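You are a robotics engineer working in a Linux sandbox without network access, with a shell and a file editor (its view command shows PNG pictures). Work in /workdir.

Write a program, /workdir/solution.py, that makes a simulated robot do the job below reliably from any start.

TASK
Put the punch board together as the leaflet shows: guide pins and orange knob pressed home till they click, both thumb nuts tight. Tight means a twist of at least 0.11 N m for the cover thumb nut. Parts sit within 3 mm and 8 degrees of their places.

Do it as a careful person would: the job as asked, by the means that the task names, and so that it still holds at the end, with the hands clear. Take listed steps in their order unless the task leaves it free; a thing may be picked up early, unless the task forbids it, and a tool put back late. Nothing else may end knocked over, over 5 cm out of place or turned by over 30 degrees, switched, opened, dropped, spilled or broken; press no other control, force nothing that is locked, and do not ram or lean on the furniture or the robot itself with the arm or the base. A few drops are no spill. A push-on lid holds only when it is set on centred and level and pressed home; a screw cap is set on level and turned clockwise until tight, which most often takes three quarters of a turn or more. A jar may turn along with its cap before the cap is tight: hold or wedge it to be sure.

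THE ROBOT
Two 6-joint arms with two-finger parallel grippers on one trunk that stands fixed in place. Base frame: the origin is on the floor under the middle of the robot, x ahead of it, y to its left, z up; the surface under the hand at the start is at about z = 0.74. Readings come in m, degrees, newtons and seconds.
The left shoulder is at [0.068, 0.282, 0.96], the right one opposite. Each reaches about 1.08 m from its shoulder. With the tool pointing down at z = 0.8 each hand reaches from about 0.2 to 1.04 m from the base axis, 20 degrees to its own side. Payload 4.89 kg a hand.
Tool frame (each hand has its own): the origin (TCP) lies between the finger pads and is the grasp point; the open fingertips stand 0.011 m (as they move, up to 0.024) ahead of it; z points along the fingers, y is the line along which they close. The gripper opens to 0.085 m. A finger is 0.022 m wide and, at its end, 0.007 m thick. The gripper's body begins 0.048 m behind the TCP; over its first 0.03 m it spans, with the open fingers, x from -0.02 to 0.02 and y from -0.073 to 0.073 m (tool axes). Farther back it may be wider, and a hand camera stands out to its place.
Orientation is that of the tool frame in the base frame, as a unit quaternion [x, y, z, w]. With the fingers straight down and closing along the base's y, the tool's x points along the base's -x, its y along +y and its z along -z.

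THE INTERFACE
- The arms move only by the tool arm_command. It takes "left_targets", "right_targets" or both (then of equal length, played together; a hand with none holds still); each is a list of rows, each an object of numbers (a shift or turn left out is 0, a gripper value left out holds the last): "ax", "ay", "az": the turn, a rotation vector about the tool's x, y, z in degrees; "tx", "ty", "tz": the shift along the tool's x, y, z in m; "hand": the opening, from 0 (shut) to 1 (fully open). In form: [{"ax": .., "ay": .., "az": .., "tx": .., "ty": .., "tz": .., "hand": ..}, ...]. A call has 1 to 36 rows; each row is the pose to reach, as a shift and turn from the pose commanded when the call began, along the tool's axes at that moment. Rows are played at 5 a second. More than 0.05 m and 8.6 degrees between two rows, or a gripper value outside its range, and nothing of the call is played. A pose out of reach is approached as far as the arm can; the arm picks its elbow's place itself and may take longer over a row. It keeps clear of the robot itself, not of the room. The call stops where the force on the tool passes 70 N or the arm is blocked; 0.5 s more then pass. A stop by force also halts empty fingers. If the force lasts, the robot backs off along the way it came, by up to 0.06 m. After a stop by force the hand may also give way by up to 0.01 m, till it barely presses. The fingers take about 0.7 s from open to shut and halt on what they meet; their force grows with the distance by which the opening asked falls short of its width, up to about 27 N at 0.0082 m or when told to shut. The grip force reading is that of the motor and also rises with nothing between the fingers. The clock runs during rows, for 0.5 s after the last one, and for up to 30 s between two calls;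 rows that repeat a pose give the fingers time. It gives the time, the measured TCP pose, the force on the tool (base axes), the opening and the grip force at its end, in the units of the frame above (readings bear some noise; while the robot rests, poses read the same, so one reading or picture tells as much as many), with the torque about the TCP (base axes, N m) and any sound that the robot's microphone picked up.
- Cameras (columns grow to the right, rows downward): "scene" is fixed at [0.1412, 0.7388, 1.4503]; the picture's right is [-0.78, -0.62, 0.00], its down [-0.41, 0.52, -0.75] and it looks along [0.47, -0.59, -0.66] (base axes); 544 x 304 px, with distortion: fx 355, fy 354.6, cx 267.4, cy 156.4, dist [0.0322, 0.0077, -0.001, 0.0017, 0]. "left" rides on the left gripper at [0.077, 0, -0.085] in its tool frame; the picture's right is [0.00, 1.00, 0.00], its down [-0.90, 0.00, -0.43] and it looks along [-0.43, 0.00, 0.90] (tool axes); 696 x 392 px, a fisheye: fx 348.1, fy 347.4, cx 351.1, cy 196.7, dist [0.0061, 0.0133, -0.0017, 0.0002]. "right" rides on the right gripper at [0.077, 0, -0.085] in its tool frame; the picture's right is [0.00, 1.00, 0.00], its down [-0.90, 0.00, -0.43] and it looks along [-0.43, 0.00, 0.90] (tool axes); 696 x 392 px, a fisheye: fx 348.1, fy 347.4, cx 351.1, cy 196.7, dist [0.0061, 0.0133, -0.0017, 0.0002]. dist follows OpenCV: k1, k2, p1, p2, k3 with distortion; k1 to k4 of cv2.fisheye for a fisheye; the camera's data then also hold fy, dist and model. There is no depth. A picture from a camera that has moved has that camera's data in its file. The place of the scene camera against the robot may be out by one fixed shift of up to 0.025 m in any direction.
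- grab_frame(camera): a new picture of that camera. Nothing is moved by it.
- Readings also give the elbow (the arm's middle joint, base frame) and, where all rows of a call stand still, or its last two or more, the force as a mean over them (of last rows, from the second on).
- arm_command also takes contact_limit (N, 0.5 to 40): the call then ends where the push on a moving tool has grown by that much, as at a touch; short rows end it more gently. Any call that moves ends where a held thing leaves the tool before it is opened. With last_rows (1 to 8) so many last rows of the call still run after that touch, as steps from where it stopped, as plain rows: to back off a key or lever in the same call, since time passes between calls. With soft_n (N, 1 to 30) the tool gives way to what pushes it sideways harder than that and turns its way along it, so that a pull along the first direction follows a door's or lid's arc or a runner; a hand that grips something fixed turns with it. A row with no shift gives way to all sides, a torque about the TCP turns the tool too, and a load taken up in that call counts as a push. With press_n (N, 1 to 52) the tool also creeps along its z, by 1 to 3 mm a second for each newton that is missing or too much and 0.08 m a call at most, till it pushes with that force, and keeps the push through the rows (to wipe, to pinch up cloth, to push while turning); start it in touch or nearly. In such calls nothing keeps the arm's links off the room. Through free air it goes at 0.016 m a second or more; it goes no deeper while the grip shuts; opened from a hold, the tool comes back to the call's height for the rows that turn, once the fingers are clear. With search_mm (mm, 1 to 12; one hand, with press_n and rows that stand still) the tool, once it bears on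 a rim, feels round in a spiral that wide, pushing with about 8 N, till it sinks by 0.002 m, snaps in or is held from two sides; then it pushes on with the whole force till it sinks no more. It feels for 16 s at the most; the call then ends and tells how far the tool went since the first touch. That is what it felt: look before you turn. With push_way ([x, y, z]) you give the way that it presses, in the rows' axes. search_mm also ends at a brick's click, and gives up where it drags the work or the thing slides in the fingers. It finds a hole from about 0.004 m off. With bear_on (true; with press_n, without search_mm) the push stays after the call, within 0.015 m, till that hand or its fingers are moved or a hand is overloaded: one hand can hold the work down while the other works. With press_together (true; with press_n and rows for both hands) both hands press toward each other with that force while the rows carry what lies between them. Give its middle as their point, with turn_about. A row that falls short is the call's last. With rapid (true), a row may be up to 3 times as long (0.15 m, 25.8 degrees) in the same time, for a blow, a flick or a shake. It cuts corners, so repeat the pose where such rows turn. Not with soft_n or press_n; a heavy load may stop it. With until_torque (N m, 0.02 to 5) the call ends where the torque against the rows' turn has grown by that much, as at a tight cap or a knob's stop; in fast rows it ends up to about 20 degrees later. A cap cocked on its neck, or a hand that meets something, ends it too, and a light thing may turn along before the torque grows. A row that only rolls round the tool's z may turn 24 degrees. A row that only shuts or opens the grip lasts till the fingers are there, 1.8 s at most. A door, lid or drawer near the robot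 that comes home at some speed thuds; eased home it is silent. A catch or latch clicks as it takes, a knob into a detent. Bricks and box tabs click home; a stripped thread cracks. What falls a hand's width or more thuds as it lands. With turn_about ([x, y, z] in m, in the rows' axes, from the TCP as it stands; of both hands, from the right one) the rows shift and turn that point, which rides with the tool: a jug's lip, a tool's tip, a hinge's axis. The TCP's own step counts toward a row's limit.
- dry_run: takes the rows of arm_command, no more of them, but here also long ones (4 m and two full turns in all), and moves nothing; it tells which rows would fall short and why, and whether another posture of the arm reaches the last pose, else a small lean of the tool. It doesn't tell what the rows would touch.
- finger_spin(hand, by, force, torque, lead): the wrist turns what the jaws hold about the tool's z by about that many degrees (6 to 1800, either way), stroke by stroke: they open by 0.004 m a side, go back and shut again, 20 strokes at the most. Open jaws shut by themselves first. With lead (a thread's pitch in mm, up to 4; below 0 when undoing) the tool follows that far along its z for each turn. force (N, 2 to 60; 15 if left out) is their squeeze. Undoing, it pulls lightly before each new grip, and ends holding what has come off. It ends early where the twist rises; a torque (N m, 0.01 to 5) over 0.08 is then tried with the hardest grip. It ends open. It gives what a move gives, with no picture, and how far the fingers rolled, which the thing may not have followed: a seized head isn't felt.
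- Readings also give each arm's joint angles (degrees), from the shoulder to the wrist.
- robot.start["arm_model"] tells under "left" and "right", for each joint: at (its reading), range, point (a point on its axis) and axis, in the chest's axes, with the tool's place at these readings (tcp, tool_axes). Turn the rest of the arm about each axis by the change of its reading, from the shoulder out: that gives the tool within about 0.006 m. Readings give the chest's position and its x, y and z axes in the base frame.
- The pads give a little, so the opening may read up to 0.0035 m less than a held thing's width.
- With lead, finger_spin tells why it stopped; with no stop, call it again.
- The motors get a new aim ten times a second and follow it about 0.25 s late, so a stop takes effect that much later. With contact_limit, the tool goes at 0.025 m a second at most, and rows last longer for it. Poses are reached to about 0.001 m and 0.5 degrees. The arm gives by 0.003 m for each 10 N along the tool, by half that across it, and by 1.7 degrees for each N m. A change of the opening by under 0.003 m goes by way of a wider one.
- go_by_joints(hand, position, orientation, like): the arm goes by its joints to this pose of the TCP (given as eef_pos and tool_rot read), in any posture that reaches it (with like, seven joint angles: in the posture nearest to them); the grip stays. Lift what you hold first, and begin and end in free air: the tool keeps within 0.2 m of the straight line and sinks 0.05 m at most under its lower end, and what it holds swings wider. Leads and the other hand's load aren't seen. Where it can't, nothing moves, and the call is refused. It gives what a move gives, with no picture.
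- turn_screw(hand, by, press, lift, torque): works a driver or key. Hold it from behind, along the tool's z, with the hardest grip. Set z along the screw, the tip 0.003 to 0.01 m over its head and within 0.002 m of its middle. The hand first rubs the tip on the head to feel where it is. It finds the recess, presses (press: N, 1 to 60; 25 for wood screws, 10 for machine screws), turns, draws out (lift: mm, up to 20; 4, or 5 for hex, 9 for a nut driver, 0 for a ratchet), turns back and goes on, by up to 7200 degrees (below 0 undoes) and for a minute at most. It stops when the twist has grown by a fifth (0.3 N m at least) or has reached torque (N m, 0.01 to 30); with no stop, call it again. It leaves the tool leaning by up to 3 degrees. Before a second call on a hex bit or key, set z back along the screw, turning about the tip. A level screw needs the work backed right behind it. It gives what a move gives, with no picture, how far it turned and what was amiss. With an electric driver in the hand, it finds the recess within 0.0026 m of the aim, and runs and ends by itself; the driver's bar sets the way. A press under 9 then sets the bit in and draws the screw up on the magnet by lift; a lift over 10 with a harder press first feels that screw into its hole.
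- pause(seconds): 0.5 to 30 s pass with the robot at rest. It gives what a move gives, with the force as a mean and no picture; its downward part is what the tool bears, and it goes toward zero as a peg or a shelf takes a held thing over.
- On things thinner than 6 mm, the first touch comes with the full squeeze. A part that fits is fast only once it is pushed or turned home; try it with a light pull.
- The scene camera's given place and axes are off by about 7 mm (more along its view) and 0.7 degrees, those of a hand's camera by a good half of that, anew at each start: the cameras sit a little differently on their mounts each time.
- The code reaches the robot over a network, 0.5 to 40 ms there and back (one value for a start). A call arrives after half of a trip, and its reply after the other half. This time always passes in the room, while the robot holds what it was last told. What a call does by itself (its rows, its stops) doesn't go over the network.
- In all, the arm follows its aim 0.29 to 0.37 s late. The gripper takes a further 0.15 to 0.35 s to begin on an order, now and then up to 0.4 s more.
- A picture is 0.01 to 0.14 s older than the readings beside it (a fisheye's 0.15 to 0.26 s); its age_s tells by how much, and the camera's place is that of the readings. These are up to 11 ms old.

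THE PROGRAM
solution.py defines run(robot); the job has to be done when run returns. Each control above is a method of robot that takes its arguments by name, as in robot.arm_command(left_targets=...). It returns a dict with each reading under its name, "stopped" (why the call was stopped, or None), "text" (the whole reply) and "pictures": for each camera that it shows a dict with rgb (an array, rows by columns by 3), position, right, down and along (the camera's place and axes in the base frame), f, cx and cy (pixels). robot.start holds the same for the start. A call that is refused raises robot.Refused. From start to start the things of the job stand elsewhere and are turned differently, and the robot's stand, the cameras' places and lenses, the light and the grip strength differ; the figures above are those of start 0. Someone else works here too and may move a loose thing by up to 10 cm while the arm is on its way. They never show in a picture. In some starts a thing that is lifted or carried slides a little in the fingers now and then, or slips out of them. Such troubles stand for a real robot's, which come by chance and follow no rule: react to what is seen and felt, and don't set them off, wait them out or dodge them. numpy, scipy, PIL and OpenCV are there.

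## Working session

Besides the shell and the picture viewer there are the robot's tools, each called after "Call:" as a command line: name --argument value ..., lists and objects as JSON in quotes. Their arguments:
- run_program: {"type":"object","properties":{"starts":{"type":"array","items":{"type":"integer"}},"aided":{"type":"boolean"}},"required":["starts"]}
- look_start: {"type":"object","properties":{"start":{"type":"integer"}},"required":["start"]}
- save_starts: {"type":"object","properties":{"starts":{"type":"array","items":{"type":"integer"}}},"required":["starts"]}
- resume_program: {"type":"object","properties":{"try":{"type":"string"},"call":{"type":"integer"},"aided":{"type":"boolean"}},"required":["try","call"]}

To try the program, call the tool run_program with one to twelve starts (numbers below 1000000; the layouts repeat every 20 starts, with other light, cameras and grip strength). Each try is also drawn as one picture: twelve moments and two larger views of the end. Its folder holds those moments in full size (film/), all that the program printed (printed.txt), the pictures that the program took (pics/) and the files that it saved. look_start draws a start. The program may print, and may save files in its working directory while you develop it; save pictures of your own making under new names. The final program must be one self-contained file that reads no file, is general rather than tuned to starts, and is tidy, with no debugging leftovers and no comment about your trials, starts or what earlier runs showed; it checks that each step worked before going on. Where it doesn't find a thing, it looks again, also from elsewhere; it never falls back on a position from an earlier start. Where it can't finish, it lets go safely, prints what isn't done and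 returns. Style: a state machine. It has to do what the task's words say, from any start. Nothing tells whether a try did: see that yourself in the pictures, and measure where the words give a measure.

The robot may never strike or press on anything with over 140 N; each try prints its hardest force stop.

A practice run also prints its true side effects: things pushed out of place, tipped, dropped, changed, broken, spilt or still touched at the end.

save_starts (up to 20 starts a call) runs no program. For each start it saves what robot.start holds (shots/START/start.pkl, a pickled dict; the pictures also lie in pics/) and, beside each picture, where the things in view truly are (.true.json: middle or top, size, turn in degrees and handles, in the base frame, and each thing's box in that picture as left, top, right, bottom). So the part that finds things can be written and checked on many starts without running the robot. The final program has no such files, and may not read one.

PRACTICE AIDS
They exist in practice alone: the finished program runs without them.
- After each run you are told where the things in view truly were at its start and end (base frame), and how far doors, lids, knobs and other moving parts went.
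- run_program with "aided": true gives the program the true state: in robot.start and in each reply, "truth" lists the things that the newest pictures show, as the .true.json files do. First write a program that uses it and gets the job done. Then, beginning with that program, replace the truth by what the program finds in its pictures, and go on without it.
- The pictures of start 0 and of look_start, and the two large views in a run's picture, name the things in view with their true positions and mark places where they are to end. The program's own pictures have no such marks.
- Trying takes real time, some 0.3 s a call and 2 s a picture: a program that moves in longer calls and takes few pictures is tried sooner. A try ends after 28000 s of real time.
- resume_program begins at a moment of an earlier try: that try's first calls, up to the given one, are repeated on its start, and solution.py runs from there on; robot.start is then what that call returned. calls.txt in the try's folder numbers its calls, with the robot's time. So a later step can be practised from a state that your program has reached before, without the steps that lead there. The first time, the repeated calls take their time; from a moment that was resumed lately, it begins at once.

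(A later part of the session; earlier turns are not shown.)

```bash
cd /workdir && diff -u src_v7 src | head -400
```

```text
diff -u src_v7/a_geometry.py src/a_geometry.py
--- src_v7/a_geometry.py	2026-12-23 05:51:42.340465102 +0000
+++ src/a_geometry.py	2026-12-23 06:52:04.503722208 +0000
@@ -153,6 +153,12 @@
         return np.ones(self.blind.shape, np.float32)
 
     @cached_property
+    def red_streaks(self):
+        """0 to 1: where the picture shows something narrow that is redder than what lies round it."""
+        red, green, _ = cv2.split(cv2.GaussianBlur(np.log(self.rgb + np.float32(8)), (0, 0), 1.5))
+        return np.minimum(5 * cv2.morphologyEx(red - green, cv2.MORPH_TOPHAT, np.ones((41, 41))), 1)
+
+    @cached_property
     def grey(self):
         """The colour of the table, which shows the camera's colour cast."""
         colours = self.rgb[::6, ::6][self.blind[::6, ::6] == 0].astype(float)
@@ -165,6 +171,17 @@
     return cv2.remap(image, columns, rows, cv2.INTER_CUBIC, borderMode=cv2.BORDER_REPLICATE).astype(np.float32)
 
 
+def red_share(lines, views):
+    """How much of each line of points the views show as a red streak."""
+    red = shown = np.zeros(len(lines))
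+    for view in views:
+        pixels = view.project(lines)
+        seen = view.shows(pixels)
+        columns, rows = np.int32(pixels * seen[..., None] + 0.5).T
+        red, shown = red + (view.red_streaks[rows, columns].T * seen).sum(1), shown + seen.sum(1)
+    return red / (shown + 3)
+
+
 STEP, LIGHT_LINE, DARK_LINE = 0, 1, -1
 
 
diff -u src_v7/c_relief.py src/c_relief.py
--- src_v7/c_relief.py	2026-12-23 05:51:42.340394760 +0000
+++ src/c_relief.py	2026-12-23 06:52:04.504478987 +0000
@@ -34,11 +34,16 @@
     return field * (contrast / (1 + contrast) / size)
 
 
+def peaks(scores, count):
+    cells = np.argwhere((scores == ndimage.maximum_filter(scores, 9)) & (scores > 0.05))
+    return sorted(map(tuple, cells), key=lambda cell: -scores[cell])[:count]
+
+
 class Relief:
     """The edges that some views show, laid on levels above a patch of the table."""
 
     def __init__(self, views, low, high, cell, things=()):
-        self.cell, self.levels, self.layers = cell, {}, []
+        self.views, self.cell, self.levels, self.layers = views, cell, {}, []
         self.grid = np.moveaxis(np.mgrid[low[0]:high[0]:cell, low[1]:high[1]:cell], 0, -1).astype(np.float32)
         heights = np.minimum(Terrain(things, -3).under(self.grid), TABLE + 60)
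         plates = np.minimum(heights, TABLE + 10)
@@ -95,8 +100,12 @@
             scores = self.scores(apply(turn(z=yaw), points[flat]), apply(turn(z=yaw), tangents[flat]))
             yaws[scores > best] = yaw
             best = np.maximum(best, scores)
-        peaks = np.argwhere((best == ndimage.maximum_filter(best, 9)) & (best > 0.05))
-        peaks = sorted(map(tuple, peaks), key=lambda peak: -best[peak])[:count]
-        return [shift(*self.grid[p], self.ground[p]) @ turn(z=yaws[p]) @ rest for p in peaks]
+        return [shift(*self.grid[p], self.ground[p]) @ turn(z=yaws[p]) @ rest for p in peaks(best, count)]
+
+    def red_posts(self, count):
+        """The likeliest poses of something reddish that stands upright; from above it shows too few edges."""
+        feet = np.dstack([self.grid, self.ground])[::2, ::2]
+        red = red_share(feet.reshape(-1, 1, 3) + np.outer((15, 45, 75), UP), self.views).reshape(feet.shape[:2])
+        return [shift(*feet[p]) for p in peaks(cv2.GaussianBlur(red, (0, 0), 1.5), count)]
 
 
diff -u src_v7/e_parts.py src/e_parts.py
--- src_v7/e_parts.py	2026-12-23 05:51:42.340358246 +0000
+++ src/e_parts.py	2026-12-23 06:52:04.505453425 +0000
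@@ -8,7 +8,7 @@
 CREAM = ((-0.12, -0.05, -0.7), (0.18, 0.35, 2))
 BRASS = ((-0.1, 0.18, -3), (0.33, 1.2, 2))
 ORANGE = ((0.15, 0.45, -3), (0.7, 1.6, 2))
-BROWN = ((0.12, 0.05, -3), (0.9, 0.7, 0))
+BROWN = ((0.09, -0.05, -3), (0.9, 0.7, 0))
 
 UPRIGHT, ON_FRONT, ON_BACK, UPSIDE_DOWN = np.eye(4), turn(x=90), turn(x=-90), turn(x=180)
 
@@ -74,6 +74,10 @@
         """The part's pose when it lies that way on level ground, with its middle over the origin."""
         return shift(*-apply(rest, self.shape.middle)[:2], -apply(rest, self.shape.skin)[:, 2].min()) @ rest
 
+    def guesses(self, rest, relief):
+        """The likeliest poses of the part if it lies that way."""
+        return relief.search(self.shape, self.resting(rest), 60, 0 if self.round and rest is UPRIGHT else 360)
+
     def doubts(self, pose):
         """How often the part has been looked for there in vain."""
         return sum(np.linalg.norm(apply(pose, self.shape.middle) - place) < 8 for place in self.not_at)
@@ -192,6 +196,12 @@
     rests = (ON_FRONT, UPRIGHT)
     grips = (Grip(shift(z=51) @ ALONG_Y, 42, 12),)
 
+    def guesses(self, rest, relief):
+        return relief.red_posts(60) if rest is UPRIGHT else super().guesses(rest, relief)
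+
+    def likeness(self, pose, views):
+        return 0.25 * red_share(apply(pose, [np.outer(range(25, 80, 2), UP)]), views)[0] - 0.18
+
 
 def leaflet_parts():
     """The parts in the leaflet's order."""
diff -u src_v7/g_find.py src/g_find.py
--- src_v7/g_find.py	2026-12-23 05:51:42.340307550 +0000
+++ src/g_find.py	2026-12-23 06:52:04.506073837 +0000
@@ -3,7 +3,7 @@
 LEVEL = (5, 5, 0.01, 0.01, 0.01, 5)
 LOOSE = (5, 5, 5, 12, 12, 12)
 NEAR = (4, 2.5, 1.5)
-GLIMPSED, SEEN = 0.41, 0.48
+GLIMPSED, SEEN, PLAIN = 0.41, 0.48, 0.58
 
 
 def best_views(views, point, count):
@@ -133,9 +133,8 @@
         for rests, count in ((part.rests, 10), (part.fallen, 5), (leaning, 4 if part.round else 1)):
             fits = []
             for rest in rests:
-                span = 0 if part.round and rest is UPRIGHT else 360
-                guesses = relief.search(part.shape, part.resting(rest), 60, span)
-                for pose in islice((p for p in guesses if self.lies_free(part, shift(z=4) @ p, terrain)), count):
+                free = (pose for pose in part.guesses(rest, relief) if self.lies_free(part, shift(z=4) @ pose, terrain))
+                for pose in islice(free, count):
                     near = best_views(views, apply(pose, part.shape.middle), 4)
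                     pose, score = fit(part.shape, pose, near, LOOSE)
                     fits.append((pose, score + part.likeness(pose, near), near))
@@ -149,7 +148,7 @@
         log('found', part.name, best, best_score)  #DEV
         return best
 
-    def find_parts(self, parts, views, low=(0, -780), high=(1180, 780), enough=0.58):
+    def find_parts(self, parts, views, low=(0, -780), high=(1180, 780), enough=PLAIN):
         """Looks for the parts on a patch of the table; most thoroughly for the first of them."""
         for part in parts:
             part.pose = None
@@ -181,6 +180,10 @@
     def measure(self, part, views):
         """The part's pose, how well the views show it, and whether it lies flat."""
         pose, score = self.recognise(part, part.pose, views)
+        if score < SEEN:
+            beside = [shift(x, y) @ part.pose for x, y in product(range(-12, 13, 6), repeat=2)]
+            anew = self.recognise(part, best_fit(part.shape, beside, views, LOOSE)[0], views)
+            pose, score = anew if anew[1] > PLAIN else (pose, score)
         for stand in self.free_stands(part):
             if np.linalg.norm((stand - pose)[:3] @ (*part.shape.middle, 1)) < 4:
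                 return self.fit_in_stand(part, stand, views)[0], score, True
diff -u src_v7/i_job.py src/i_job.py
--- src_v7/i_job.py	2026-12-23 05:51:42.340483798 +0000
+++ src/i_job.py	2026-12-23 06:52:04.507051369 +0000
@@ -92,6 +92,21 @@
         part.pose = view.tool @ part.in_hand
         return part.round or score > 0.42
 
+    def follow_touch(self, view):
+        """Takes account of how a round part must have slid, if it rests on the rim of its guide.
+
+        The touch tells how far it has slid down, and the view then tells how far aside. Gives whether it is far aside.
+        """
+        part, up, early = self.part, view.tool[2, :3], self.height() - self.part.stroke
+        slid, across = shift(*-early * up) @ part.in_hand, unit(np.cross(up, (0, 1, 0)))
+        sights = [(*self.see_hold(view, shift(*aside * across) @ slid), abs(aside)) for aside in range(-12, 13)]
+        seen, score, aside = max(sights, key=lambda sight: sight[1] + 0.07 * (sight[2] == 0))
+        astray = aside > 2 and score > max(0.52, self.see_hold(view, part.in_hand)[1] + 0.03)
+        log('touch', early, aside, score, astray)  #DEV
+        if astray or early > 2.5:
+            part.in_hand = self.as_seen = seen if astray else slid
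+        return astray
+
     def centre(self):
         """Brings the held part back over the middle of its seat, so that it neither binds nor leans."""
         self.follow_base([self.part.arm.view()])
@@ -336,7 +351,7 @@
         return self.lay_down
 
     def insert(self):
-        """Lowers the part by touch. If it touches sooner than it can meet its guide, it has slid in the fingers."""
+        """Lowers the part into its guide by touch. If it stops short, it may have slid in the fingers."""
         part, arm, slack = self.part, self.part.arm, self.way.slack
         if not arm.feel(self.over_seat(part.stroke + 6), 5):
             if not arm.feel(self.over_seat(max(part.stroke - 5, slack)), 1):
@@ -346,11 +361,11 @@
             self.follow_slide(arm.view())
             self.sink(6)
             log('again', self.height(), (arm.tool - self.over_seat(0))[:2, 3], arm.force)  #DEV
-        if part.round and self.height() > part.stroke + 2.5:
-            part.in_hand = self.as_seen = shift(*(part.stroke - self.height()) * arm.tool[2, :3]) @ part.in_hand
-        if self.shortfall() > 0:
-            return self.dab if isinstance(part, Knob) else self.feel_round
-        return self.after_insert()
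+        if self.shortfall() <= 0:
+            return self.after_insert()
+        if part.round and self.follow_touch(arm.view()):
+            return self.withdraw
+        return self.dab if isinstance(part, Knob) else self.feel_round
 
     def feel_round(self):
         """Feels in a spiral for the way in, if the part has caught on a rim."""
```

```bash
cd /workdir && cat src/g_find.py src/c_relief.py
```

```text
# ---------------------------------------------------------------- finding things

LEVEL = (5, 5, 0.01, 0.01, 0.01, 5)
LOOSE = (5, 5, 5, 12, 12, 12)
NEAR = (4, 2.5, 1.5)
GLIMPSED, SEEN, PLAIN = 0.41, 0.48, 0.58


def best_views(views, point, count):
    """The views that show a point from nearest and most from above."""
    showing = [view for view in views if view.shows(view.project(point), 15)]
    return sorted(showing, key=lambda view: np.square(view.eye - point).sum() / (view.eye - point)[2])[:count]


class Finder(Cell):
    """Finds the things in views of the table."""

    def guess_base(self, views):
        return Relief(views, (400, -400), (1100, 400), 3).search(self.base.shape, UPRIGHT, 3)

    def follow_base(self, views):
        """Moves the base and what is built on it to where the views show it. Tells whether they do."""
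        hiding = [part for part in self.parts if part.pose is not None]
        views = best_views(views, self.base.middle, 6) or views
        pose, score = fit(self.base.shape, self.base.pose, views, LEVEL, others=hiding)
        if score < 0.66:
            anew = best_fit(self.base.shape, self.guess_base(views), views, LEVEL, others=hiding)
            pose, score = anew if anew[1] > score + 0.1 else (pose, score)
        log('base', pose, score)  #DEV
        if score > SEEN:
            self.move_base(pose)
        return score > SEEN

    def move_base(self, pose):
        for thing in self.things():
            if thing.done:
                thing.pose = pose @ inv(self.base.pose) @ thing.pose
        self.base.pose = pose

    def find_leaflet(self, views):
        shape, (x, y) = self.leaflet.shape, self.base.pose[:2, 3]
        relief, fits = Relief(views, (x + 80, y - 300), (x + 400, y + 300), 4), [(None, 0.3)]
        for guess in relief.search(shape, shift(z=5) @ turn(z=-90) @ turn(x=60), 3, 80):
            near = best_views(views, guess[:3, 3], 6)
            pose = fit(shape, guess, near, LEVEL)[0]
            fits.append(best_fit(shape, [pose @ shift(x=x) for x in range(-96, 97, 8)], near, LEVEL, (8, 4, 2)))
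        self.leaflet.pose = max(fits, key=lambda f: f[1])[0]
        log('leaflet', *max(fits, key=lambda f: f[1]))  #DEV

    def find_boards(self, views):
        guesses = Relief(views, (400, -700), (1100, 700), 4).search(board_shape(), UPRIGHT, 3, 180)
        for board in self.boards:
            fits = [best_fit(board.shape, (pose, pose @ turn(z=180)), best_views(views, pose[:3, 3], 6), LEVEL)
                    for pose in guesses]
            log(board.name, *[x for f in fits for x in f])  #DEV
            board.pose = max([(board.pose, 0.55), *fits], key=lambda f: f[1])[0]

    def has_moved(self, board, views):
        """Whether the views should show the board where it was, and don't."""
        shown = board.pose is not None and sum(Trace(view, board.shape, board.pose).share for view in views) > 0.5
        return shown and fit(board.shape, board.pose, views, LEVEL, others=self.things(self.leaflet))[1] < 0.12

    def mask_known(self, views, *but):
        """Marks the leaflet and the edges of the other known things in the views."""
        known = self.things(self.leaflet, *but)
        for view in views:
            for thing in known:
                trace, stroke = Trace(view, thing.shape, thing.pose, known), thing.shape.stroke
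                view.explain(apply(thing.pose, trace.points), stroke * trace.tangents @ thing.pose[:3, :3].T)
            if self.leaflet.pose is not None:
                view.mask(self.leaflet.shape, self.leaflet.pose, 1)
        return views

    def lies_free(self, part, pose, terrain):
        """Whether the part could lie there: on something, and not within something."""
        middle, skin = apply(pose, [part.shape.middle]), apply(pose, part.shape.skin)
        larger = [thing for thing in self.things(part) if thing.shape.radius >= part.shape.radius or not thing.done]
        return (skin[:, 2].min() > TABLE - 7 and terrain.clearance(skin) < 12 and
                all(thing.shape.distances(apply(inv(thing.pose), middle)).min() > 1.5 for thing in larger))

    def around(self, part, point, distance=90):
        """The things that may hide a part."""
        return [thing for thing in self.things(part, self.leaflet)
                if thing.shape.distances(apply(inv(thing.pose), [point])).min() < distance]

    def credit(self, part, pose, score, views):
        """A fit's score; less if the part hardly shows, lies sunk in something or is of another colour."""
        colour, others = tint(part.shape, pose, views), self.around(part, apply(pose, part.shape.middle), 40)
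        shown = sum(Trace(view, part.shape, pose, others).share for view in views) / max(1, 0.45 * len(views))
        sunk = max([0] + [-1 - thing.shape.distances(apply(inv(thing.pose) @ pose, part.shape.skin)).min()
                          for thing in others if abs(pose[2, 2]) < 0.96])
        log('   rec', part.name, pose, score, colour, shown, sunk, part.doubts(pose))  #DEV
        if np.all((part.tints[0] < colour) & (colour < part.tints[1])):
            return (score + part.likeness(pose, views)) * min(1, shown) - 0.03 * sunk - 0.06 * part.doubts(pose)
        return 0.0

    def recognise(self, part, pose, views):
        """The pose near this one that fits the views best, and how far it can be believed."""
        middle = apply(pose, part.shape.middle)
        others = self.around(part, middle, 40)

        def best_of(*guesses):
            return best_fit(part.shape, guesses, views, LOOSE, others=others)

        pose, score = best_of(pose, *(part.turned(pose, by) for by in part.doubles))
        if score > 0.25:
            steps = np.vstack([np.diag([0, 0, 4, 14, 14, 0])[2:5] * way for way in (1, -1)])
            pose, score = best_of(pose, *(about(middle, nudge(step)) @ pose for step in steps))
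            pose, score = best_of(pose, *(part.turned(pose, by) for by in part.doubles))
        return pose, self.credit(part, pose, score, views)

    def free_stands(self, part):
        """The poses that the part would have in the stands that are made for it and hold no other."""
        poses = [board.pose @ shift(x, y, 6)
                 for board, stands, kind in zip(self.boards, (PIN_STANDS, [STYLUS_STAND]), (Pin, Stylus))
                 for x, y, *_ in stands if isinstance(part, kind) and board.pose is not None]
        return [pose for pose in poses if all(gap(pose, other.pose)[0] > 10 for other in self.things(part))]

    def fit_in_stand(self, part, stand, views):
        return fit(part.shape, stand, views, (1, 1, 0.3, 1, 1, 1), NEAR, self.around(part, stand[:3, 3], 40), stand)

    def find_in_stand(self, part, views):
        for stand in self.free_stands(part):
            pose, score = self.fit_in_stand(part, stand, best_views(views, apply(stand, part.shape.middle), 5))
            log('   stand', part.name, pose, score)  #DEV
            if score > 0.3 + 0.1 * part.doubts(pose):
                return pose
        return None

    def find_lying(self, part, views, relief, enough, leaning):
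        """The part's best pose anywhere. Less usual ways to lie are tried till the fit is good enough."""
        best, best_score, terrain = None, SEEN, self.terrain(part, 2)
        for rests, count in ((part.rests, 10), (part.fallen, 5), (leaning, 4 if part.round else 1)):
            fits = []
            for rest in rests:
                free = (pose for pose in part.guesses(rest, relief) if self.lies_free(part, shift(z=4) @ pose, terrain))
                for pose in islice(free, count):
                    near = best_views(views, apply(pose, part.shape.middle), 4)
                    pose, score = fit(part.shape, pose, near, LOOSE)
                    fits.append((pose, score + part.likeness(pose, near), near))
            for pose, score, near in sorted(fits, key=lambda f: -f[1])[:6]:
                if score > best_score - 0.15:
                    pose, score = self.recognise(part, pose, near)
                    if score > best_score and self.lies_free(part, pose, terrain):
                        best, best_score = pose, score
            if best_score > enough:
                break
        log('found', part.name, best, best_score)  #DEV
        return best

    def find_parts(self, parts, views, low=(0, -780), high=(1180, 780), enough=PLAIN):
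        """Looks for the parts on a patch of the table; most thoroughly for the first of them."""
        for part in parts:
            part.pose = None
        front = min(thing.pose[0, 3] for thing in self.things(self.leaflet, *self.parts)) - 230
        relief = Relief(self.mask_known(views), (max(low[0], front), low[1]), high, 1.5, self.things(self.leaflet))
        for part in parts:
            part.pose = self.find_in_stand(part, views)
        for part in sorted(parts, key=lambda part: -part.shape.radius):
            if part.pose is None:
                part.pose = self.find_lying(part, views, relief, enough, part.leaning * (part is parts[0]))

    def laid_flat(self, part, pose, views):
        """The best fit among the poses near this one in which the part rests on level ground."""
        middle, small = apply(pose, part.shape.middle), isinstance(part, Spring)
        spun = pose @ turn(z=heading(pose[2, :2]) - 90) if part.round else pose
        ground = np.median(self.terrain(part).under(apply(pose, part.shape.skin)))
        offsets = ((0, 0), (1.8, 0), (-0.9, 1.6), (-0.9, -1.6)) if part.round else ((0, 0),)
        guesses = []
        for rest in part.rests + part.fallen:
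            up = spun[:3, :3] @ rest[2, :3]
            up = -up if part.twin_ends and up[2] < 0 else up
            if small or angle(up, UP) < (60 if part.round else 20):
                flat = about(middle, swing(up, UP)) @ spun
                flat = shift(z=ground - apply(flat, part.shape.skin)[:, 2].min()) @ flat
                yaws = (0,) if rest is UPRIGHT else range(0, 180, 20) if small else (0, 5, -5)
                guesses += [shift(*by) @ about(middle, turn(z=yaw)) @ flat for by in offsets for yaw in yaws]
        return best_fit(part.shape, guesses, views, LEVEL, NEAR, self.around(part, middle, 40))

    def measure(self, part, views):
        """The part's pose, how well the views show it, and whether it lies flat."""
        pose, score = self.recognise(part, part.pose, views)
        if score < SEEN:
            beside = [shift(x, y) @ part.pose for x, y in product(range(-12, 13, 6), repeat=2)]
            anew = self.recognise(part, best_fit(part.shape, beside, views, LOOSE)[0], views)
            pose, score = anew if anew[1] > PLAIN else (pose, score)
        for stand in self.free_stands(part):
            if np.linalg.norm((stand - pose)[:3] @ (*part.shape.middle, 1)) < 4:
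                return self.fit_in_stand(part, stand, views)[0], score, True
        fits = [self.laid_flat(part, near, views) for near in (part.pose, pose)]
        flat, flat_score = max(fits, key=lambda f: f[1])
        skin = apply(pose, part.shape.skin)
        level = self.terrain(part, 1).under(skin).max() - self.terrain(part, -1).under(skin).min() < 1
        log('   flat', flat, flat_score, level)  #DEV
        if flat is not None and flat_score > score - (0.2 if level else 0.06):
            return flat, max(score, self.credit(part, flat, flat_score, views)), True
        return pose, score, False


# ---------------------------------------------------------------- searching the table

class Terrain:
    """The height of the table and of the things on it, which are made wider by a margin, or narrower."""

    def __init__(self, things, margin=0):
        heights = np.full((1400, 1800), TABLE, np.float32)
        solids = [apply(thing.pose, corners) for thing in things for corners in thing.shape.corners]
        for corners in sorted(solids, key=lambda corners: corners[:, 2].max()):
            outline = cv2.convexHull(np.stack(self.cells(corners)[::-1], -1))
            cv2.fillConvexPoly(heights, outline, corners[:, 2].max())
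        disc = cv2.getStructuringElement(cv2.MORPH_ELLIPSE, (2 * abs(margin) + 1,) * 2)
        self.heights = cv2.dilate(heights, disc) if margin > 0 else cv2.erode(heights, disc)

    @staticmethod
    def cells(points):
        return np.int32(np.clip(points[..., 0] + 0.5, 0, 1399)), np.int32(np.clip(points[..., 1] + 900.5, 0, 1799))

    def under(self, points):
        return self.heights[self.cells(points)]

    def clearance(self, points):
        return (points[:, 2] - self.under(points)).min()


def edge_field(image):
    """The edges of an image, each as a vector at twice the edge's angle; soft shadows are left out."""
    colours = np.array(cv2.split(cv2.GaussianBlur(image, (0, 0), 0.7)))
    down, across = np.gradient(colours, axis=(1, 2))
    field = np.array([(across * across - down * down).sum(0), -2 * (across * down).sum(0)])
    size = cv2.magnitude(*field) + 1e-9
    contrast = np.sqrt(size) / (0.5 + 0.008 * colours.mean(0))
    contrast = np.maximum(contrast - cv2.GaussianBlur(contrast, (0, 0), 2.5), 0) ** 2
    return field * (contrast / (1 + contrast) / size)


def peaks(scores, count):
    cells = np.argwhere((scores == ndimage.maximum_filter(scores, 9)) & (scores > 0.05))
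    return sorted(map(tuple, cells), key=lambda cell: -scores[cell])[:count]


class Relief:
    """The edges that some views show, laid on levels above a patch of the table."""

    def __init__(self, views, low, high, cell, things=()):
        self.views, self.cell, self.levels, self.layers = views, cell, {}, []
        self.grid = np.moveaxis(np.mgrid[low[0]:high[0]:cell, low[1]:high[1]:cell], 0, -1).astype(np.float32)
        heights = np.minimum(Terrain(things, -3).under(self.grid), TABLE + 60)
        plates = np.minimum(heights, TABLE + 10)
        self.ground = heights - plates + cv2.GaussianBlur(plates, (0, 0), 10 / cell)
        for view in views:
            height = view.eye[2] - TABLE
            first = np.maximum(view.eye[:2] - 1.3 * height, np.subtract(low, 40)).round()
            last = np.minimum(view.eye[:2] + 1.3 * height, np.add(high, 40))
            if min(last - first) > 20:
                origin = np.float32(first + cell / 2 - 0.5)
                self.layers.append((np.float32(view.eye), origin, self.layer(view, first, last)))

    def layer(self, view, first, last):
        """The edges that a view shows, as if they lay on the table, weighted by how well it shows them."""
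        x, y = np.mgrid[first[0] + 1.5:last[0]:4, first[1] + 1.5:last[1]:4]
        floor = np.stack([x, y, 0 * x + TABLE], -1)
        weight = 1e8 * (view.eye[2] - TABLE) ** 4 / np.square(floor - view.eye).sum(2) ** 3
        pixels, weight = (cv2.resize(np.float32(coarse), None, fx=4, fy=4) for coarse in (view.project(floor), weight))
        weight *= view.shows(pixels)
        edges = edge_field(sample(view.rgb, pixels)) * (weight * sample(view.novelty, pixels) ** 2)
        layer = cv2.GaussianBlur(cv2.merge([*edges, weight]), (0, 0), 0.45 * self.cell)
        return np.int16(cv2.resize(layer, None, fx=1 / self.cell, fy=1 / self.cell).round())

    def level(self, z):
        if z not in self.levels:
            total = np.zeros(self.ground.shape + (3,), np.float32)
            for eye, first, layer in self.layers:
                scale = (eye[2] - TABLE) / (eye[2] - self.ground - z)
                row, column = ((eye[i] - first[i] + (self.grid[..., i] - eye[i]) * scale) / self.cell for i in (0, 1))
                total += cv2.remap(layer, column, row, cv2.INTER_LINEAR)
            self.levels[z] = [np.pad(total[..., i] / (total[..., 2] + 30), 64) for i in (0, 1)]
        return self.levels[z]

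    def scores(self, points, tangents):
        rows, columns = self.ground.shape
        total = np.zeros((rows, columns), np.float32)
        for (x, y, z), (a, b, _) in zip(points, tangents):
            i, j = 64 + round(x / self.cell), 64 + round(y / self.cell)
            for field, factor in zip(self.level(5 * round(z / 5)), (a * a - b * b, 2 * a * b)):
                cv2.scaleAdd(field[i:i + rows, j:j + columns], factor, total, total)
        return total / np.square(tangents[:, :2]).sum()

    def search(self, shape, rest, count, span=360):
        """The likeliest poses of a shape that lies as rest says, placed anywhere and turned within span."""
        points, tangents = shape.edges(apply(inv(rest), [0, 0, 600]))[:2]
        points, tangents = apply(rest, points), tangents @ rest[:3, :3].T
        flat = np.flatnonzero((np.abs(tangents[:, 2]) < 0.9) & (points[:, 2] < 90))
        if not len(flat):
            return []
        flat = flat[np.linspace(0, len(flat) - 1, min(len(flat), 90)).astype(int)]
        steps = 1 + int(np.radians(span) * np.linalg.norm(points[flat, :2], axis=1).mean() / self.cell / 2)
        best, yaws = np.zeros(self.ground.shape, np.float32), np.zeros(self.ground.shape, np.float32)
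        for yaw in (np.arange(steps) / steps - 0.5) * span:
            scores = self.scores(apply(turn(z=yaw), points[flat]), apply(turn(z=yaw), tangents[flat]))
            yaws[scores > best] = yaw
            best = np.maximum(best, scores)
        return [shift(*self.grid[p], self.ground[p]) @ turn(z=yaws[p]) @ rest for p in peaks(best, count)]

    def red_posts(self, count):
        """The likeliest poses of something reddish that stands upright; from above it shows too few edges."""
        feet = np.dstack([self.grid, self.ground])[::2, ::2]
        red = red_share(feet.reshape(-1, 1, 3) + np.outer((15, 45, 75), UP), self.views).reshape(feet.shape[:2])
        return [shift(*feet[p]) for p in peaks(cv2.GaussianBlur(red, (0, 0), 1.5), count)]
```

```bash
cd /workdir && sed -n 1,330p src/i_job.py
```

```text
# ---------------------------------------------------------------- the job, as a state machine

TWIST = 0.15
PITCH = 0.8
PATIENCE = {"survey": 4, "search": 8, "locate": 24, "pick": 12, "carry": 24, "insert": 10, "push": 5,
            "shove": 6, "tighten": 12, "loosen": 2, "check": 10, "inspect": 5}


class Stuck(Exception):
    """The job can't go on."""


class Job(Planner):
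    """Each state is a method that returns the next state."""

    def __init__(self, robot):
        super().__init__(robot)
        self.part, self.way, self.views = self.parts[0], None, []
        self.visits = Counter()
        self.spin = self.as_seen = self.last_seen = None
        self.troubles = []

    # -------- helpers

    def enter(self, state):
        """Runs a state, unless it has come up too often for this part."""
        name = state.__name__
        self.visits[name] += 1
        if self.visits[name] > PATIENCE.get(name, 30):
            raise Stuck(f"'{name}' didn't lead on")
        self.follow_hosts()
        return state()

    @property
    def clicked(self):
        return self.part.snaps and any(arm.clicked for arm in self.arms)

    def over_seat(self, height):
        """The tool pose that holds the part so far above its seat."""
        return self.seat_of(self.part) @ shift(*self.part.aside, height) @ self.spin @ inv(self.part.in_hand)

    def height(self):
        """How far the held part is above its seat."""
        return self.part.arm.tool[2, 3] - self.over_seat(0)[2, 3]

    def shortfall(self):
        """How much deeper the held part must go to be in its guide."""
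        return self.height() - max(self.part.proud, self.part.slack / 2, self.way.slack) - 1.8

    def sink(self, force):
        """Lowers the held part till it touches with that force, or may be let go."""
        self.part.arm.feel(self.over_seat(min(self.way.slack or -3, self.height())), 1, force)

    def after_insert(self):
        """The state that follows once the part has gone as deep as it will."""
        if self.shortfall() > 0.7 and not self.clicked:
            return self.withdraw
        if self.part.snaps:
            return self.snap
        return {Nut: self.tighten, Cover: self.draw_near}.get(type(self.part), self.release)

    def see_hold(self, view, guess):
        """Where the held part seems to be in the hand, and how well the view shows it there."""
        spreads = (0.01, 0.3, 0.01, 0.01, 0.01, 0.01) if self.part.round else (1.5, 0.3, 2, 0.5, 5, 0.5)
        pose, score = fit(self.part.shape, view.tool @ guess, [view], spreads, NEAR,
                          self.around(self.part, view.tool[:3, 3]), view.tool @ shift(z=15))
        return inv(view.tool) @ pose, score

    def follow_slide(self, view):
        """Takes account of how the held part has slid in the fingers, and tells whether the view shows that.

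        One view can't tell a round part's tilt; a round part is therefore left to the sense of touch.
        """
        part, down = self.part, unit(-view.tool[2, :3] * (1, 0, 1))

        def likeliest(*slides):
            sights = [(*self.see_hold(view, shift(*by * down) @ about((0, 0, 15), nudge((x, 0, 0, 0, tilt, 0)))
                                      @ self.as_seen), abs(by) < 1.2 and not tilt) for by, x, tilt in product(*slides)]
            return max(sights, key=lambda sight: sight[1] + 0.07 * sight[2])[:2]

        if part.round:
            seen, score = likeliest(np.arange(-8, 6 + part.shape.radius / 4, 0.5), [0], [0])
        else:
            seen, score = likeliest((0, 3, 6, 10), [0], (0, 12, -12))
            if score < 0.55:
                seen, score = likeliest(range(-6, 28, 4), range(-8, 9, 4), range(-24, 25, 12))
        moved = apply(seen, part.shape.middle) - apply(self.as_seen, part.shape.middle)
        slid = score > 0.33 and (np.linalg.norm(moved) > 1.2 or gap(seen, self.as_seen)[1] > 1 + 35 / part.shape.radius)
        log('slide', slid, moved, turn_of(seen @ inv(self.as_seen)), score, 'w', part.arm.width, 'expect', apply(view.tool @ part.in_hand, part.shape.middle), devtruth(part, view.tool))  #DEV
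        if slid:
            part.in_hand, self.as_seen = seen @ inv(self.as_seen) @ part.in_hand, seen
        part.pose = view.tool @ part.in_hand
        return part.round or score > 0.42

    def follow_touch(self, view):
        """Takes account of how a round part must have slid, if it rests on the rim of its guide.

        The touch tells how far it has slid down, and the view then tells how far aside. Gives whether it is far aside.
        """
        part, up, early = self.part, view.tool[2, :3], self.height() - self.part.stroke
        slid, across = shift(*-early * up) @ part.in_hand, unit(np.cross(up, (0, 1, 0)))
        sights = [(*self.see_hold(view, shift(*aside * across) @ slid), abs(aside)) for aside in range(-12, 13)]
        seen, score, aside = max(sights, key=lambda sight: sight[1] + 0.07 * (sight[2] == 0))
        astray = aside > 2 and score > max(0.52, self.see_hold(view, part.in_hand)[1] + 0.03)
        log('touch', early, aside, score, astray)  #DEV
        if astray or early > 2.5:
            part.in_hand = self.as_seen = seen if astray else slid
        return astray

    def centre(self):
        """Brings the held part back over the middle of its seat, so that it neither binds nor leans."""
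        self.follow_base([self.part.arm.view()])
        self.part.arm.feel(self.over_seat(self.height() + 0.3), 0.5, 3)

    def set_upright(self):
        """Rights the punch by its knob, and draws it back first, since it sags forward when it is let go."""
        part = self.part
        self.follow_base([part.arm.view()])
        for back in (1.5, 0):
            part.aside = (0, back)
            part.arm.feel(self.over_seat(max(self.height(), 1.2)), 0.5, 6)
            log('   upright', part.aside, (inv(self.seat_of(part)) @ part.arm.tool @ part.in_hand), part.arm.force)  #DEV

    def let_go(self):
        arm = self.part.arm
        if arm.holding:
            self.part.pose = arm.tool @ self.part.in_hand
        self.held, arm.holding, self.part.top = None, False, self.part.pose[:3, 2]
        arm.grip(max(self.way.width, arm.width) + 8)

    @staticmethod
    def rise(arm):
        """Takes the hand up and away from the work."""
        arm.move(arm.drawn_in(shift(z=16) @ arm.aim), step=5, rest=0)
        arm.move(arm.drawn_in(shift(z=65) @ arm.aim), step=20, rest=0)

    def on_seat(self, part, views):
        """The part's pose on or near its seat, and how well the views show it there."""
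        seat = self.seat_of(part)
        tilt = min(4, part.shape.radius / 7)
        guesses = [seat @ shift(x, y, z) @ turn(x=lean) for z in {0, part.proud / 2, part.proud} for lean in (0, 4)
                   for x, y in ((0, 0), (1.5, 0), (-1.5, 0), (0, 1.5), (0, -1.5))]
        guesses += [part.turned(seat, by) for by in part.doubles if not part.round]
        return best_fit(part.shape, guesses, views, (1.5, 1.5, 2, tilt, tilt, 2), NEAR, self.around(part, seat[:3, 3]))

    def off_seat(self, part, pose):
        """How far the part's middle is beside and above its place, and by how much the part is turned."""
        seat = self.seat_of(part)
        x, y, z = apply(pose, part.shape.middle) - apply(seat, part.shape.middle)
        turned = angle(pose[:3, 2], seat[:3, 2]) if part.round else gap(pose, seat)[1]
        return np.hypot(x, y), z, turned

    def sits(self, part, pose, height):
        beside, above, turned = self.off_seat(part, pose)
        return beside < 2.8 + height / 4 and above < height + 2.5 and turned < 7

    def check_host(self, host):
        """Measures a part that others go on, since the work on them may have shifted it or lifted it off its seat."""
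        pose, score = self.on_seat(host, self.views)
        host.done = score > 0.6 and self.sits(host, pose, 0)
        guesses = (pose, self.seat_of(host))
        host.pose = best_fit(host.shape, guesses, self.views, LEVEL, NEAR, self.around(host, host.middle))[0]
        log('   host', host.name, inv(self.base.pose) @ host.pose, host.done, score, devtruth(host, host.pose))  #DEV

    # -------- states: finding

    def survey(self):
        """Looks at the whole table."""
        self.views = self.sweep((0, 100, -70, 40)[self.visits["survey"] - 1])
        if self.base.pose is None:
            return self.tune_cameras
        return self.take_stock if self.follow_base(self.views) else self.survey

    def tune_cameras(self):
        """Calibrates both hand cameras on the base."""
        guesses = self.guess_base(self.views)
        if not guesses:
            return self.survey
        self.base.pose = guesses[0]
        self.find_leaflet(self.views)
        for arm in reversed(self.arms):
            own = [view for view in self.views if view.side == arm.side]
            for stance in ((300, 0, -12), (250, 0, 0, 22), (240, -70), (270, -130),
                           (250, 0, 20), (250, 0, 0, -22), (270, 70), (240, 130)):
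                own += self.look(arm, apply(self.base.pose, (0, 15, 10)), *stance)
            showing = [view for view in own if Trace(view, self.base.shape, self.base.pose).share > 0.5]
            pose, mount, score = calibrate(self.base.shape, self.base.pose, showing, arm.mount)
            log(arm.side, len(showing), pose, mount, score)  #DEV
            if score < 0.55:
                self.base.pose = None
                return self.survey
            self.base.pose, arm.mount = pose, mount
            for view in own:
                view.correct(mount)
            self.views = [view for view in self.views if view.side != arm.side] + own
        self.find_leaflet(self.views)
        return self.take_stock

    def take_stock(self):
        """Finds the boards and the loose parts."""
        self.find_boards(self.views)
        self.find_parts([part for part in self.parts if not part.done], self.views)
        missing = any(thing.pose is None for thing in (self.part, *self.boards))
        return self.survey if missing else self.locate

    def search(self):
        """Looks round the place where the part was last seen."""
        part, centre, yaw = self.part, shift(*self.last_seen[:2], TABLE), 50 * self.visits["search"]
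        arm = self.nearer_arm(self.last_seen)
        part.pose, self.views = None, self.look(arm, centre[:3, 3], 220, 0)
        for way in range(yaw, yaw + 360, 72):
            self.views += self.look(arm, apply(centre @ turn(z=way), (85, 0, 0)), 220, 0)
        if np.linalg.norm(self.last_seen - self.base.middle) < 200:
            self.follow_base(self.views)
        self.find_parts([part], self.views, self.last_seen[:2] - 200, self.last_seen[:2] + 200, 0.7)
        if part.pose is not None:
            return self.locate
        by_seat = np.linalg.norm((self.last_seen - self.seat_of(part)[:3, 3])[:2]) < 20
        return self.check if by_seat and self.visits["search"] % 2 else self.survey

    def locate(self):
        """Measures the part's pose from near by, and from more sides if it is small or doesn't lie flat."""
        part, views = self.part, []
        if part.pose is None:
            return self.survey
        self.last_seen = part.middle
        if part.top is None:        # if it doesn't stand, it has toppled off its board
            part.top = unit(min((part.middle - board.middle for board in self.boards), key=np.linalg.norm))
        for yaw in ((0, 80), (40, -50), (-80, 15))[(self.visits["locate"] - 1) % 3]:
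            views += self.mask_known(self.look_over(part.middle, 175 + 0.6 * part.shape.radius, yaw), part)
            pose, score, flat = self.measure(part, views)
            if score < 0.3 or flat and score > 0.55 and not isinstance(part, Spring):
                break
        if self.visits["survey"] < 2 and any(self.has_moved(board, views) for board in self.boards):
            return self.survey
        if score < GLIMPSED:
            part.not_at.append(part.middle)
            return self.search
        part.pose = part.faced(pose, views)
        log('located', part.pose, part.middle, flat, devtruth(part, part.pose))  #DEV
        return self.check if self.sits(part, part.pose, part.proud) and self.visits["check"] < 4 else self.pick

    # -------- states: moving a part

    def pick(self):
        """Plans the grasp, makes sure that the part is still there, and brings the open fingers round it."""
        part, way = self.part, self.plan_to_seat(self.part)
        self.spin = way.arm and inv(self.seat_of(part)) @ way.target
        if way.cost > (11 if isinstance(part, (Pin, Spring, Stylus)) else 6):
            staged = self.plan_to_table(part)
            if staged.cost + 3 + 5 * self.visits["lay_down"] < way.cost:
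                way, self.spin = staged, None
        if not way.arm:
            return self.shove
        self.way, part.arm, arm, tool = way, way.arm, way.arm, way.source @ way.hold
        self.tried.append(tool)
        log('plan', self.spin is not None, way.cost, arm.side, 'hold', way.hold, 'pick', tool, 'put', way.target @ way.hold, way.opening, way.slack)  #DEV

        up = unit(tool[2, :3] * (1, 0, 1))
        clear = apply(part.pose, part.shape.skin)[:, 2].max() + 8 - apply(tool, (0, 0, 24))[2]
        self.travel(arm, arm.drawn_in(shift(z=45) @ tool @ shift(*up * clear)), way.opening)
        arm.move(arm.drawn_in(tool @ shift(*up * clear)), step=12, rest=2)
        views = [arm.view()]
        pose, score = fit(part.shape, part.pose, views, (1, 1, 0.3, 1, 1, 2), NEAR, self.around(part, part.middle))
        log('hover', pose, score, gap(pose, part.pose)[0])  #DEV
        if score + max(0, part.likeness(pose, views)) < 0.28 or gap(pose, part.pose)[0] > 2:
            self.rise(arm)
            return self.locate
        if arm.feel(tool, 3) and gap(tool, arm.tool)[0] > 2.5:
            self.rise(arm)
            return self.survey if self.visits["pick"] % 3 == 0 else self.locate
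        if isinstance(part, Pin) and abs(part.pose[2, 2]) < 0.5:
            arm.feel(tool @ shift(*up * -3), 0.7, 2)
        log('down', inv(tool) @ arm.tool, arm.force)  #DEV
        return self.grasp

    def shove(self):
        """Pushes a part into the open with the shut fingers, if they can't get round it where it lies."""
        arm, start, end = self.plan_to_shove(self.part)
        if not arm:
            return self.locate
        log('shove', arm.side, start, end)  #DEV
        self.tried.append(start)
        self.travel(arm, arm.drawn_in(shift(z=60) @ start), 0)
        if not arm.feel(shift(z=12) @ start, 5) and not arm.feel(start, 1, 2):
            arm.feel(end, 2, 3)
            self.last_seen = self.part.middle + (arm.tool - start)[:3, 3]
        log('shoved', arm.tool, arm.force)  #DEV
        self.rise(arm)
        return self.search

    def grasp(self):
        """Shuts the fingers, checks the width of what they hold, and lifts it."""
        part, way, arm = self.part, self.way, self.way.arm
        arm.grip(way.width - 11)
        log('gripped', arm.width, arm.force)  #DEV
        if abs(arm.width - way.width + 0.5) > min(3, 1.5 + way.width / 20):
            part.not_at += [part.middle] * int(arm.width < arm.opening + 2.5)
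            arm.grip(way.opening)
            self.rise(arm)
            return self.locate
        x, _, z = (inv(arm.tool) @ way.source)[:3, 3]
        part.in_hand = placed(inv(way.hold), (x, inv(way.hold)[1, 3], z))
        self.held, arm.holding = part, True
        self.as_seen = part.in_hand if part.round else self.see_hold(arm.view(), part.in_hand)[0]
        if arm.feel(arm.aim @ shift(*unit(arm.tool[2, :3] * (1, 0, 1)) * 13), 3, 12):
            self.let_go()
            self.rise(arm)
            return self.locate
        return self.lay_down if self.spin is None else self.carry

    def lay_down(self):
        """Sets the part down where it can be taken anew."""
        part, arm = self.part, self.part.arm
        self.convey(arm, shift(z=16) @ self.way.target @ inv(part.in_hand))
        self.follow_slide(arm.view())
        tool = self.way.target @ inv(part.in_hand)
        if not arm.feel(shift(z=7) @ tool, 5):
            arm.feel(shift(z=-24) @ tool, 1, 2)
        log('laid', (arm.tool - tool)[:3, 3], arm.force)  #DEV
        self.let_go()
        self.rise(arm)
        if self.troubles:
            return self.finish
        return self.inspect if self.visits["withdraw"] >= 3 else self.locate

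    def carry(self):
        """Brings the part over its seat, and looks whether the part and the base are still where they were."""
        part, arm = self.part, self.part.arm
        self.convey(arm, self.over_seat(max(part.stroke + 12, TABLE + 40 - self.seat_of(part)[2, 3])))
```

```bash
cd /workdir && sed -n 330,610p src/i_job.py
```

```text
        self.convey(arm, self.over_seat(max(part.stroke + 12, TABLE + 40 - self.seat_of(part)[2, 3])))
        view = arm.view()
        if not self.follow_slide(view):
            part.in_hand = shift(*-20 * arm.tool[2, :3]) @ part.in_hand
            return self.put_aside
        if not self.follow_base([view]) and not self.follow_base(self.look_over(self.base.middle, 320, 0, arm)):
            return self.put_aside
        tool, nut = self.over_seat(self.way.slack), isinstance(part, Nut)
        if not arm.reaches(tool, -25 if nut else -3):
            return self.put_aside
        astray = gap(arm.tool, arm.drawn_in(placed(tool, (*tool[:2, 3], arm.tool[2, 3]))))[0] > 8
        return self.carry if astray else self.insert

    def put_aside(self):
        """Chooses a place on the table for a part that can't go on its seat as it is held."""
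        part, arm = self.part, self.part.arm
        spot, back = shift(*self.free_spot(part)), inv(part.in_hand)
        options = [(10 * rank + min(99, self.strain(arm, target @ back, 30)), target)
                   for rank, rest in enumerate(part.rests + part.fallen) for yaw in range(0, 360, 30)
                   for target in part.equals(spot @ turn(z=yaw) @ part.resting(rest))]
        self.way = self.way._replace(target=min(options, key=lambda option: option[0])[1])
        return self.lay_down

    def insert(self):
        """Lowers the part into its guide by touch. If it stops short, it may have slid in the fingers."""
        part, arm, slack = self.part, self.part.arm, self.way.slack
        if not arm.feel(self.over_seat(part.stroke + 6), 5):
            if not arm.feel(self.over_seat(max(part.stroke - 5, slack)), 1):
                arm.feel(self.over_seat(slack or -3), 1.5)
        log('home', self.height(), (arm.tool - self.over_seat(0))[:2, 3], arm.force)  #DEV
        if self.shortfall() > 0:
            self.follow_slide(arm.view())
            self.sink(6)
            log('again', self.height(), (arm.tool - self.over_seat(0))[:2, 3], arm.force)  #DEV
        if self.shortfall() <= 0:
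            return self.after_insert()
        if part.round and self.follow_touch(arm.view()):
            return self.withdraw
        return self.dab if isinstance(part, Knob) else self.feel_round

    def feel_round(self):
        """Feels in a spiral for the way in, if the part has caught on a rim."""
        part, arm = self.part, self.part.arm
        arm.press(9 if part.snaps else 7, search_mm=4 + 2 * (self.visits["insert"] % 3 == 2))
        if part.wobbly:
            self.centre()
            self.sink(4)
        elif self.height() > self.way.slack:
            arm.feel(shift(z=-4) @ arm.aim, 1)
        log('searched', self.height(), (arm.tool - self.over_seat(0))[:2, 3], arm.force)  #DEV
        return self.after_insert()

    def dab(self):
        """Dabs the knob down round the inside of the hole till it slips over the stem; a spiral would cock it."""
        part, between = self.part, self.part.aside
        for way in (0, 45, -45, 100, -100, 180):
            if self.shortfall() > 0:
                part.aside = part.hole + 1.9 * turn(z=heading(part.stem - part.hole) + way)[:2, 0]
                part.arm.move(shift(z=1.5) @ part.arm.aim, step=1)
                part.arm.feel(self.over_seat(self.height()), 0.4, 2.5)
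                self.sink(4)
                log('dab', self.height(), way, (part.arm.tool - self.over_seat(0))[:2, 3], part.arm.force)  #DEV
        part.aside = between
        return self.after_insert()

    def withdraw(self):
        """Lifts a part that didn't go in, to try again; every third time with a new hold."""
        part, arm = self.part, self.part.arm
        arm.move(arm.drawn_in(shift(z=part.stroke + 8 - self.height()) @ arm.aim), step=4)
        return self.carry if self.visits["withdraw"] % 3 else self.put_aside

    def draw_near(self):
        """Draws the base a little nearer by the cover, if no hand could stand upright over a stud."""
        arm = self.part.arm
        tools = [self.seat_of(nut) @ shift(z=75) @ DOWN for nut in self.parts if isinstance(nut, Nut)]
        pull = max((min(((other.drawn_in(tool) - tool)[:3, 3] for other in self.arms), key=np.linalg.norm)
                    for tool in tools), key=np.linalg.norm)
        if pull.any():
            pull = unit(pull) * min(np.linalg.norm(pull) + 4, 38)
            log('pull', pull)  #DEV
            arm.feel(shift(*pull + 2 * unit(pull)) @ arm.aim, 2, 20)
            self.move_base(shift(*pull) @ self.base.pose)
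            self.centre()
        return self.settle

    def settle(self):
        """Slides the cover forward against the studs, since the punch's stem hangs forward of its hole."""
        self.part.arm.feel(shift(*-3 * self.base.pose[:3, 1]) @ self.over_seat(self.height()), 0.5, 8)
        return self.release

    def release(self):
        self.let_go()
        self.rise(self.part.arm)
        return self.check

    # -------- states: making a part fast

    def snap(self):
        """Presses the held part home, with no more force than the fingers' hold bears."""
        part, arm = self.part, self.part.arm
        for force in (12, 15):
            if not self.clicked:
                arm.press(force)
                log('snap', self.height(), (arm.tool - self.over_seat(0))[:2, 3], arm.force, arm.clicked)  #DEV
        if self.clicked and isinstance(part, Knob):
            self.set_upright()
        if not self.clicked and self.visits["snap"] % 2:
            self.follow_slide(arm.view())
            if self.height() > 2:
                return self.withdraw
        return self.release

    def come_down(self, tool, opening, leans):
        """Brings a hand from above to just short of a pose at the part, or of one that is as good."""
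        arm, tool = self.plan_from_above(self.part, tool, opening, leans)
        if not arm:
            raise Stuck("no hand has room there")
        self.part.arm = arm
        self.travel(arm, arm.drawn_in(shift(z=60) @ tool), opening)
        arm.feel(shift(z=6) @ tool, 5)
        return arm, tool

    def push(self):
        """Presses with a shut finger on top of a part that hasn't clicked yet."""
        part = self.part
        top = shift(*apply(part.pose, (0, 0, part.shape.skin[:, 2].max())))
        arm, tool = self.come_down(top @ DOWN @ shift(0, 3.5 * isinstance(part, Pin), -fingertips(0)), 0, (0, -8, -18))
        arm.feel(shift(z=-8) @ tool, 1, 3)
        log('touch', (arm.tool - tool)[:3, 3], arm.tool[:3, 3])  #DEV
        for force in (16, 24, 32, 40):
            if not self.clicked:
                arm.press(force)
        part.fast = True
        self.rise(arm)
        return self.check

    def straighten(self):
        """Takes hold of the knob again, if pressing it home has left the punch under it cocked."""
        part, width = self.part, self.part.grips[0].width
        middle, lean = apply(part.pose, (0, 0, part.floor + 2 + fingertips(width))), swing(UP, part.pose[:3, 2])
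        arm, tool = self.come_down(shift(*middle) @ DOWN, width + 14, (0,))
        arm.feel(about(middle, lean) @ tool, 2)
        arm.grip(width - 11)
        self.spin = np.eye(4)
        part.in_hand = inv(arm.tool) @ placed(lean @ self.seat_of(part), part.pose[:3, 3])
        self.set_upright()
        return self.release

    def tighten(self):
        """Spins the nut down its stud till it bears the twist."""
        part, arm = self.part, self.part.arm
        self.held, arm.holding, part.pose = None, False, self.seat_of(part)
        reply = arm.note(self.robot.finger_spin(hand=arm.side, by=1080, force=15, torque=TWIST, lead=PITCH))
        log('spin', self.height(), (arm.tool - self.over_seat(0))[:2, 3], reply['stopped'], reply.get('fingers rolled'), reply.get('strokes'))  #DEV
        part.fast = "torque asked for" in str(reply["stopped"])
        if not part.fast and self.visits["tighten"] % 4:
            x, y, z = apply(part.pose, (0, 0, fingertips(22) + 4))
            upright = swing(arm.tool[:3, 2], -UP) @ arm.tool
            arm.feel(placed(upright, (x, y, max(z, arm.tool[2, 3]))), 2)
            return self.tighten
        self.rise(arm)
        return self.check

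    def loosen(self):
        """Turns a nut back that hasn't run down its stud, so that it can start afresh."""
        middle = shift(*self.seat_of(self.part)[:2, 3], self.part.pose[2, 3] + fingertips(22) + 4)
        arm, tool = self.come_down(middle @ DOWN, 32, (0,))
        arm.feel(tool, 2)
        arm.note(self.robot.finger_spin(hand=arm.side, by=-180, force=30, lead=-PITCH))
        return self.tighten

    # -------- states: checking and ending

    def check(self):
        """Looks whether the part sits on its seat, if need be from other sides too.

        A part that went home without its click is taken out again; if its ends look alike, it was upside down.
        """
        part, views = self.part, []
        part.pose = self.seat_of(part)
        self.last_seen = part.middle
        for yaw in ((0, 80), (-70, 40))[(self.visits["check"] - 1) % 2]:
            views += self.look_over((part.middle + apply(self.base.pose, (0, 40, 30))) / 2, 200, yaw, part.arm)
            self.follow_base(views)
            pose, score = self.on_seat(part, views)
            log('   seat', part.name, inv(self.base.pose) @ pose, score, np.array(self.off_seat(part, pose)), part.fast, devtruth(part, pose))  #DEV
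            if score > (0.35 if part.fast else 0.46) and self.sits(part, part.faced(pose, views), part.proud):
                part.pose = pose
                break
        else:
            part.fast = False
            if not self.clicked:
                return self.search
        if part.proud and not self.clicked:
            if not (part.fast and self.sits(part, pose, 0)):
                return self.push if part.snaps else self.loosen
            if part.snaps:
                part.fast, part.top = False, -UP
                part.pose = part.faced(pose, views)
                return self.pick
        if isinstance(part, Knob) and self.visits["straighten"] < 3:
            if self.off_seat(part, part.pose)[0] > 2.1 + 0.25 * self.visits["straighten"]:
                return self.straighten
        part.done, self.views = True, views
        return self.next_part

    def next_part(self):
        """Turns to the first part that isn't in its place. The knob must meet both the hole and the stem."""
        self.visits, last = Counter(inspect=self.visits["inspect"]), self.part
        if last.host:
            self.check_host(last.host)
        if all(part.done for part in self.parts):
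            return self.inspect
        self.part = part = next(part for part in self.parts if not part.done)
        self.tried = self.tried if part is last else []
        for arm in self.arms:
            arm.clicked = False
        if isinstance(part, Knob):
            ends = [apply(self.on_seat(other, self.views)[0], other.knob_at) for other in self.parts if other.knob_at]
            part.stem, part.hole = apply(inv(self.seat_of(part)), ends)[:, :2]
            part.aside = (part.stem + part.hole) / 2
            log('   stem, hole', *apply(inv(self.seat_of(part)), ends))  #DEV
        return self.locate

    def recover(self):
        """The part has slipped out of the hand. If it has toppled, then most likely the way it was going."""
        part, going = self.part, unit((self.way.target - self.way.source)[:3, 3] * (1, 1, 0))
        part.pose = part.arm.tool @ part.in_hand
        part.top = part.pose[:3, 2] + part.pose[2, 2] * going
        self.held, part.arm.holding, self.last_seen = None, False, part.middle
        self.rise(part.arm)
        return self.check if self.off_seat(part, part.pose)[0] < 6 else self.search

    def inspect(self):
        """Looks whether what has been built is still in its place, as far as it shows."""
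        middle = apply(self.base.pose, (0, 50, 30))
        self.views = [view for yaw in (-45, 45) for view in self.look_over(middle, 270, yaw)]
        self.follow_base(self.views)
        for part in self.parts:
            if part.done and isinstance(part, (Fence, Cover, Stylus)):
                pose, score = self.on_seat(part, self.views)
                part.done = score > 0.3 and self.off_seat(part, pose)[0] < 4
                log('   final', part.name, score, np.array(self.off_seat(part, pose)))  #DEV
        return self.finish if all(part.done for part in self.parts) else self.next_part

    def give_up(self):
        """Sets down what the hand still holds; if that goes wrong too, opens the hand where it is."""
        if self.held and len(self.troubles) == 1:
            return self.put_aside
        if self.held:
            self.let_go()
        return self.finish if len(self.troubles) < 3 else None

    def finish(self):
        """Takes the hands clear."""
        for arm in self.arms:
            self.travel(arm, arm.home, 85)


def run(robot):
    robot = devwrap(robot)  #DEV
    cv2.setNumThreads(1)
    job = Job(robot)
    state = job.survey
    state = devresume(job, state)  #DEV
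    while state:
        devstate(job, state)  #DEV
        try:
            state = job.enter(state)
        except Dropped:
            print(f"The {job.part.name} slipped out of the hand.")
            state = job.recover
        except Exception as trouble:        # stuck, refused or unforeseen: the hands must still let go safely
            import traceback; log(traceback.format_exc())  #DEV
            job.troubles.append(f"{job.part.name}: {trouble}")
            state = job.give_up
    devsave(job)  #DEV
    missing = [part.name for part in job.parts if not part.done]
    print(f"Not done: {', '.join(missing)} ({job.troubles[0]})." if missing else "The punch board is put together.")
```

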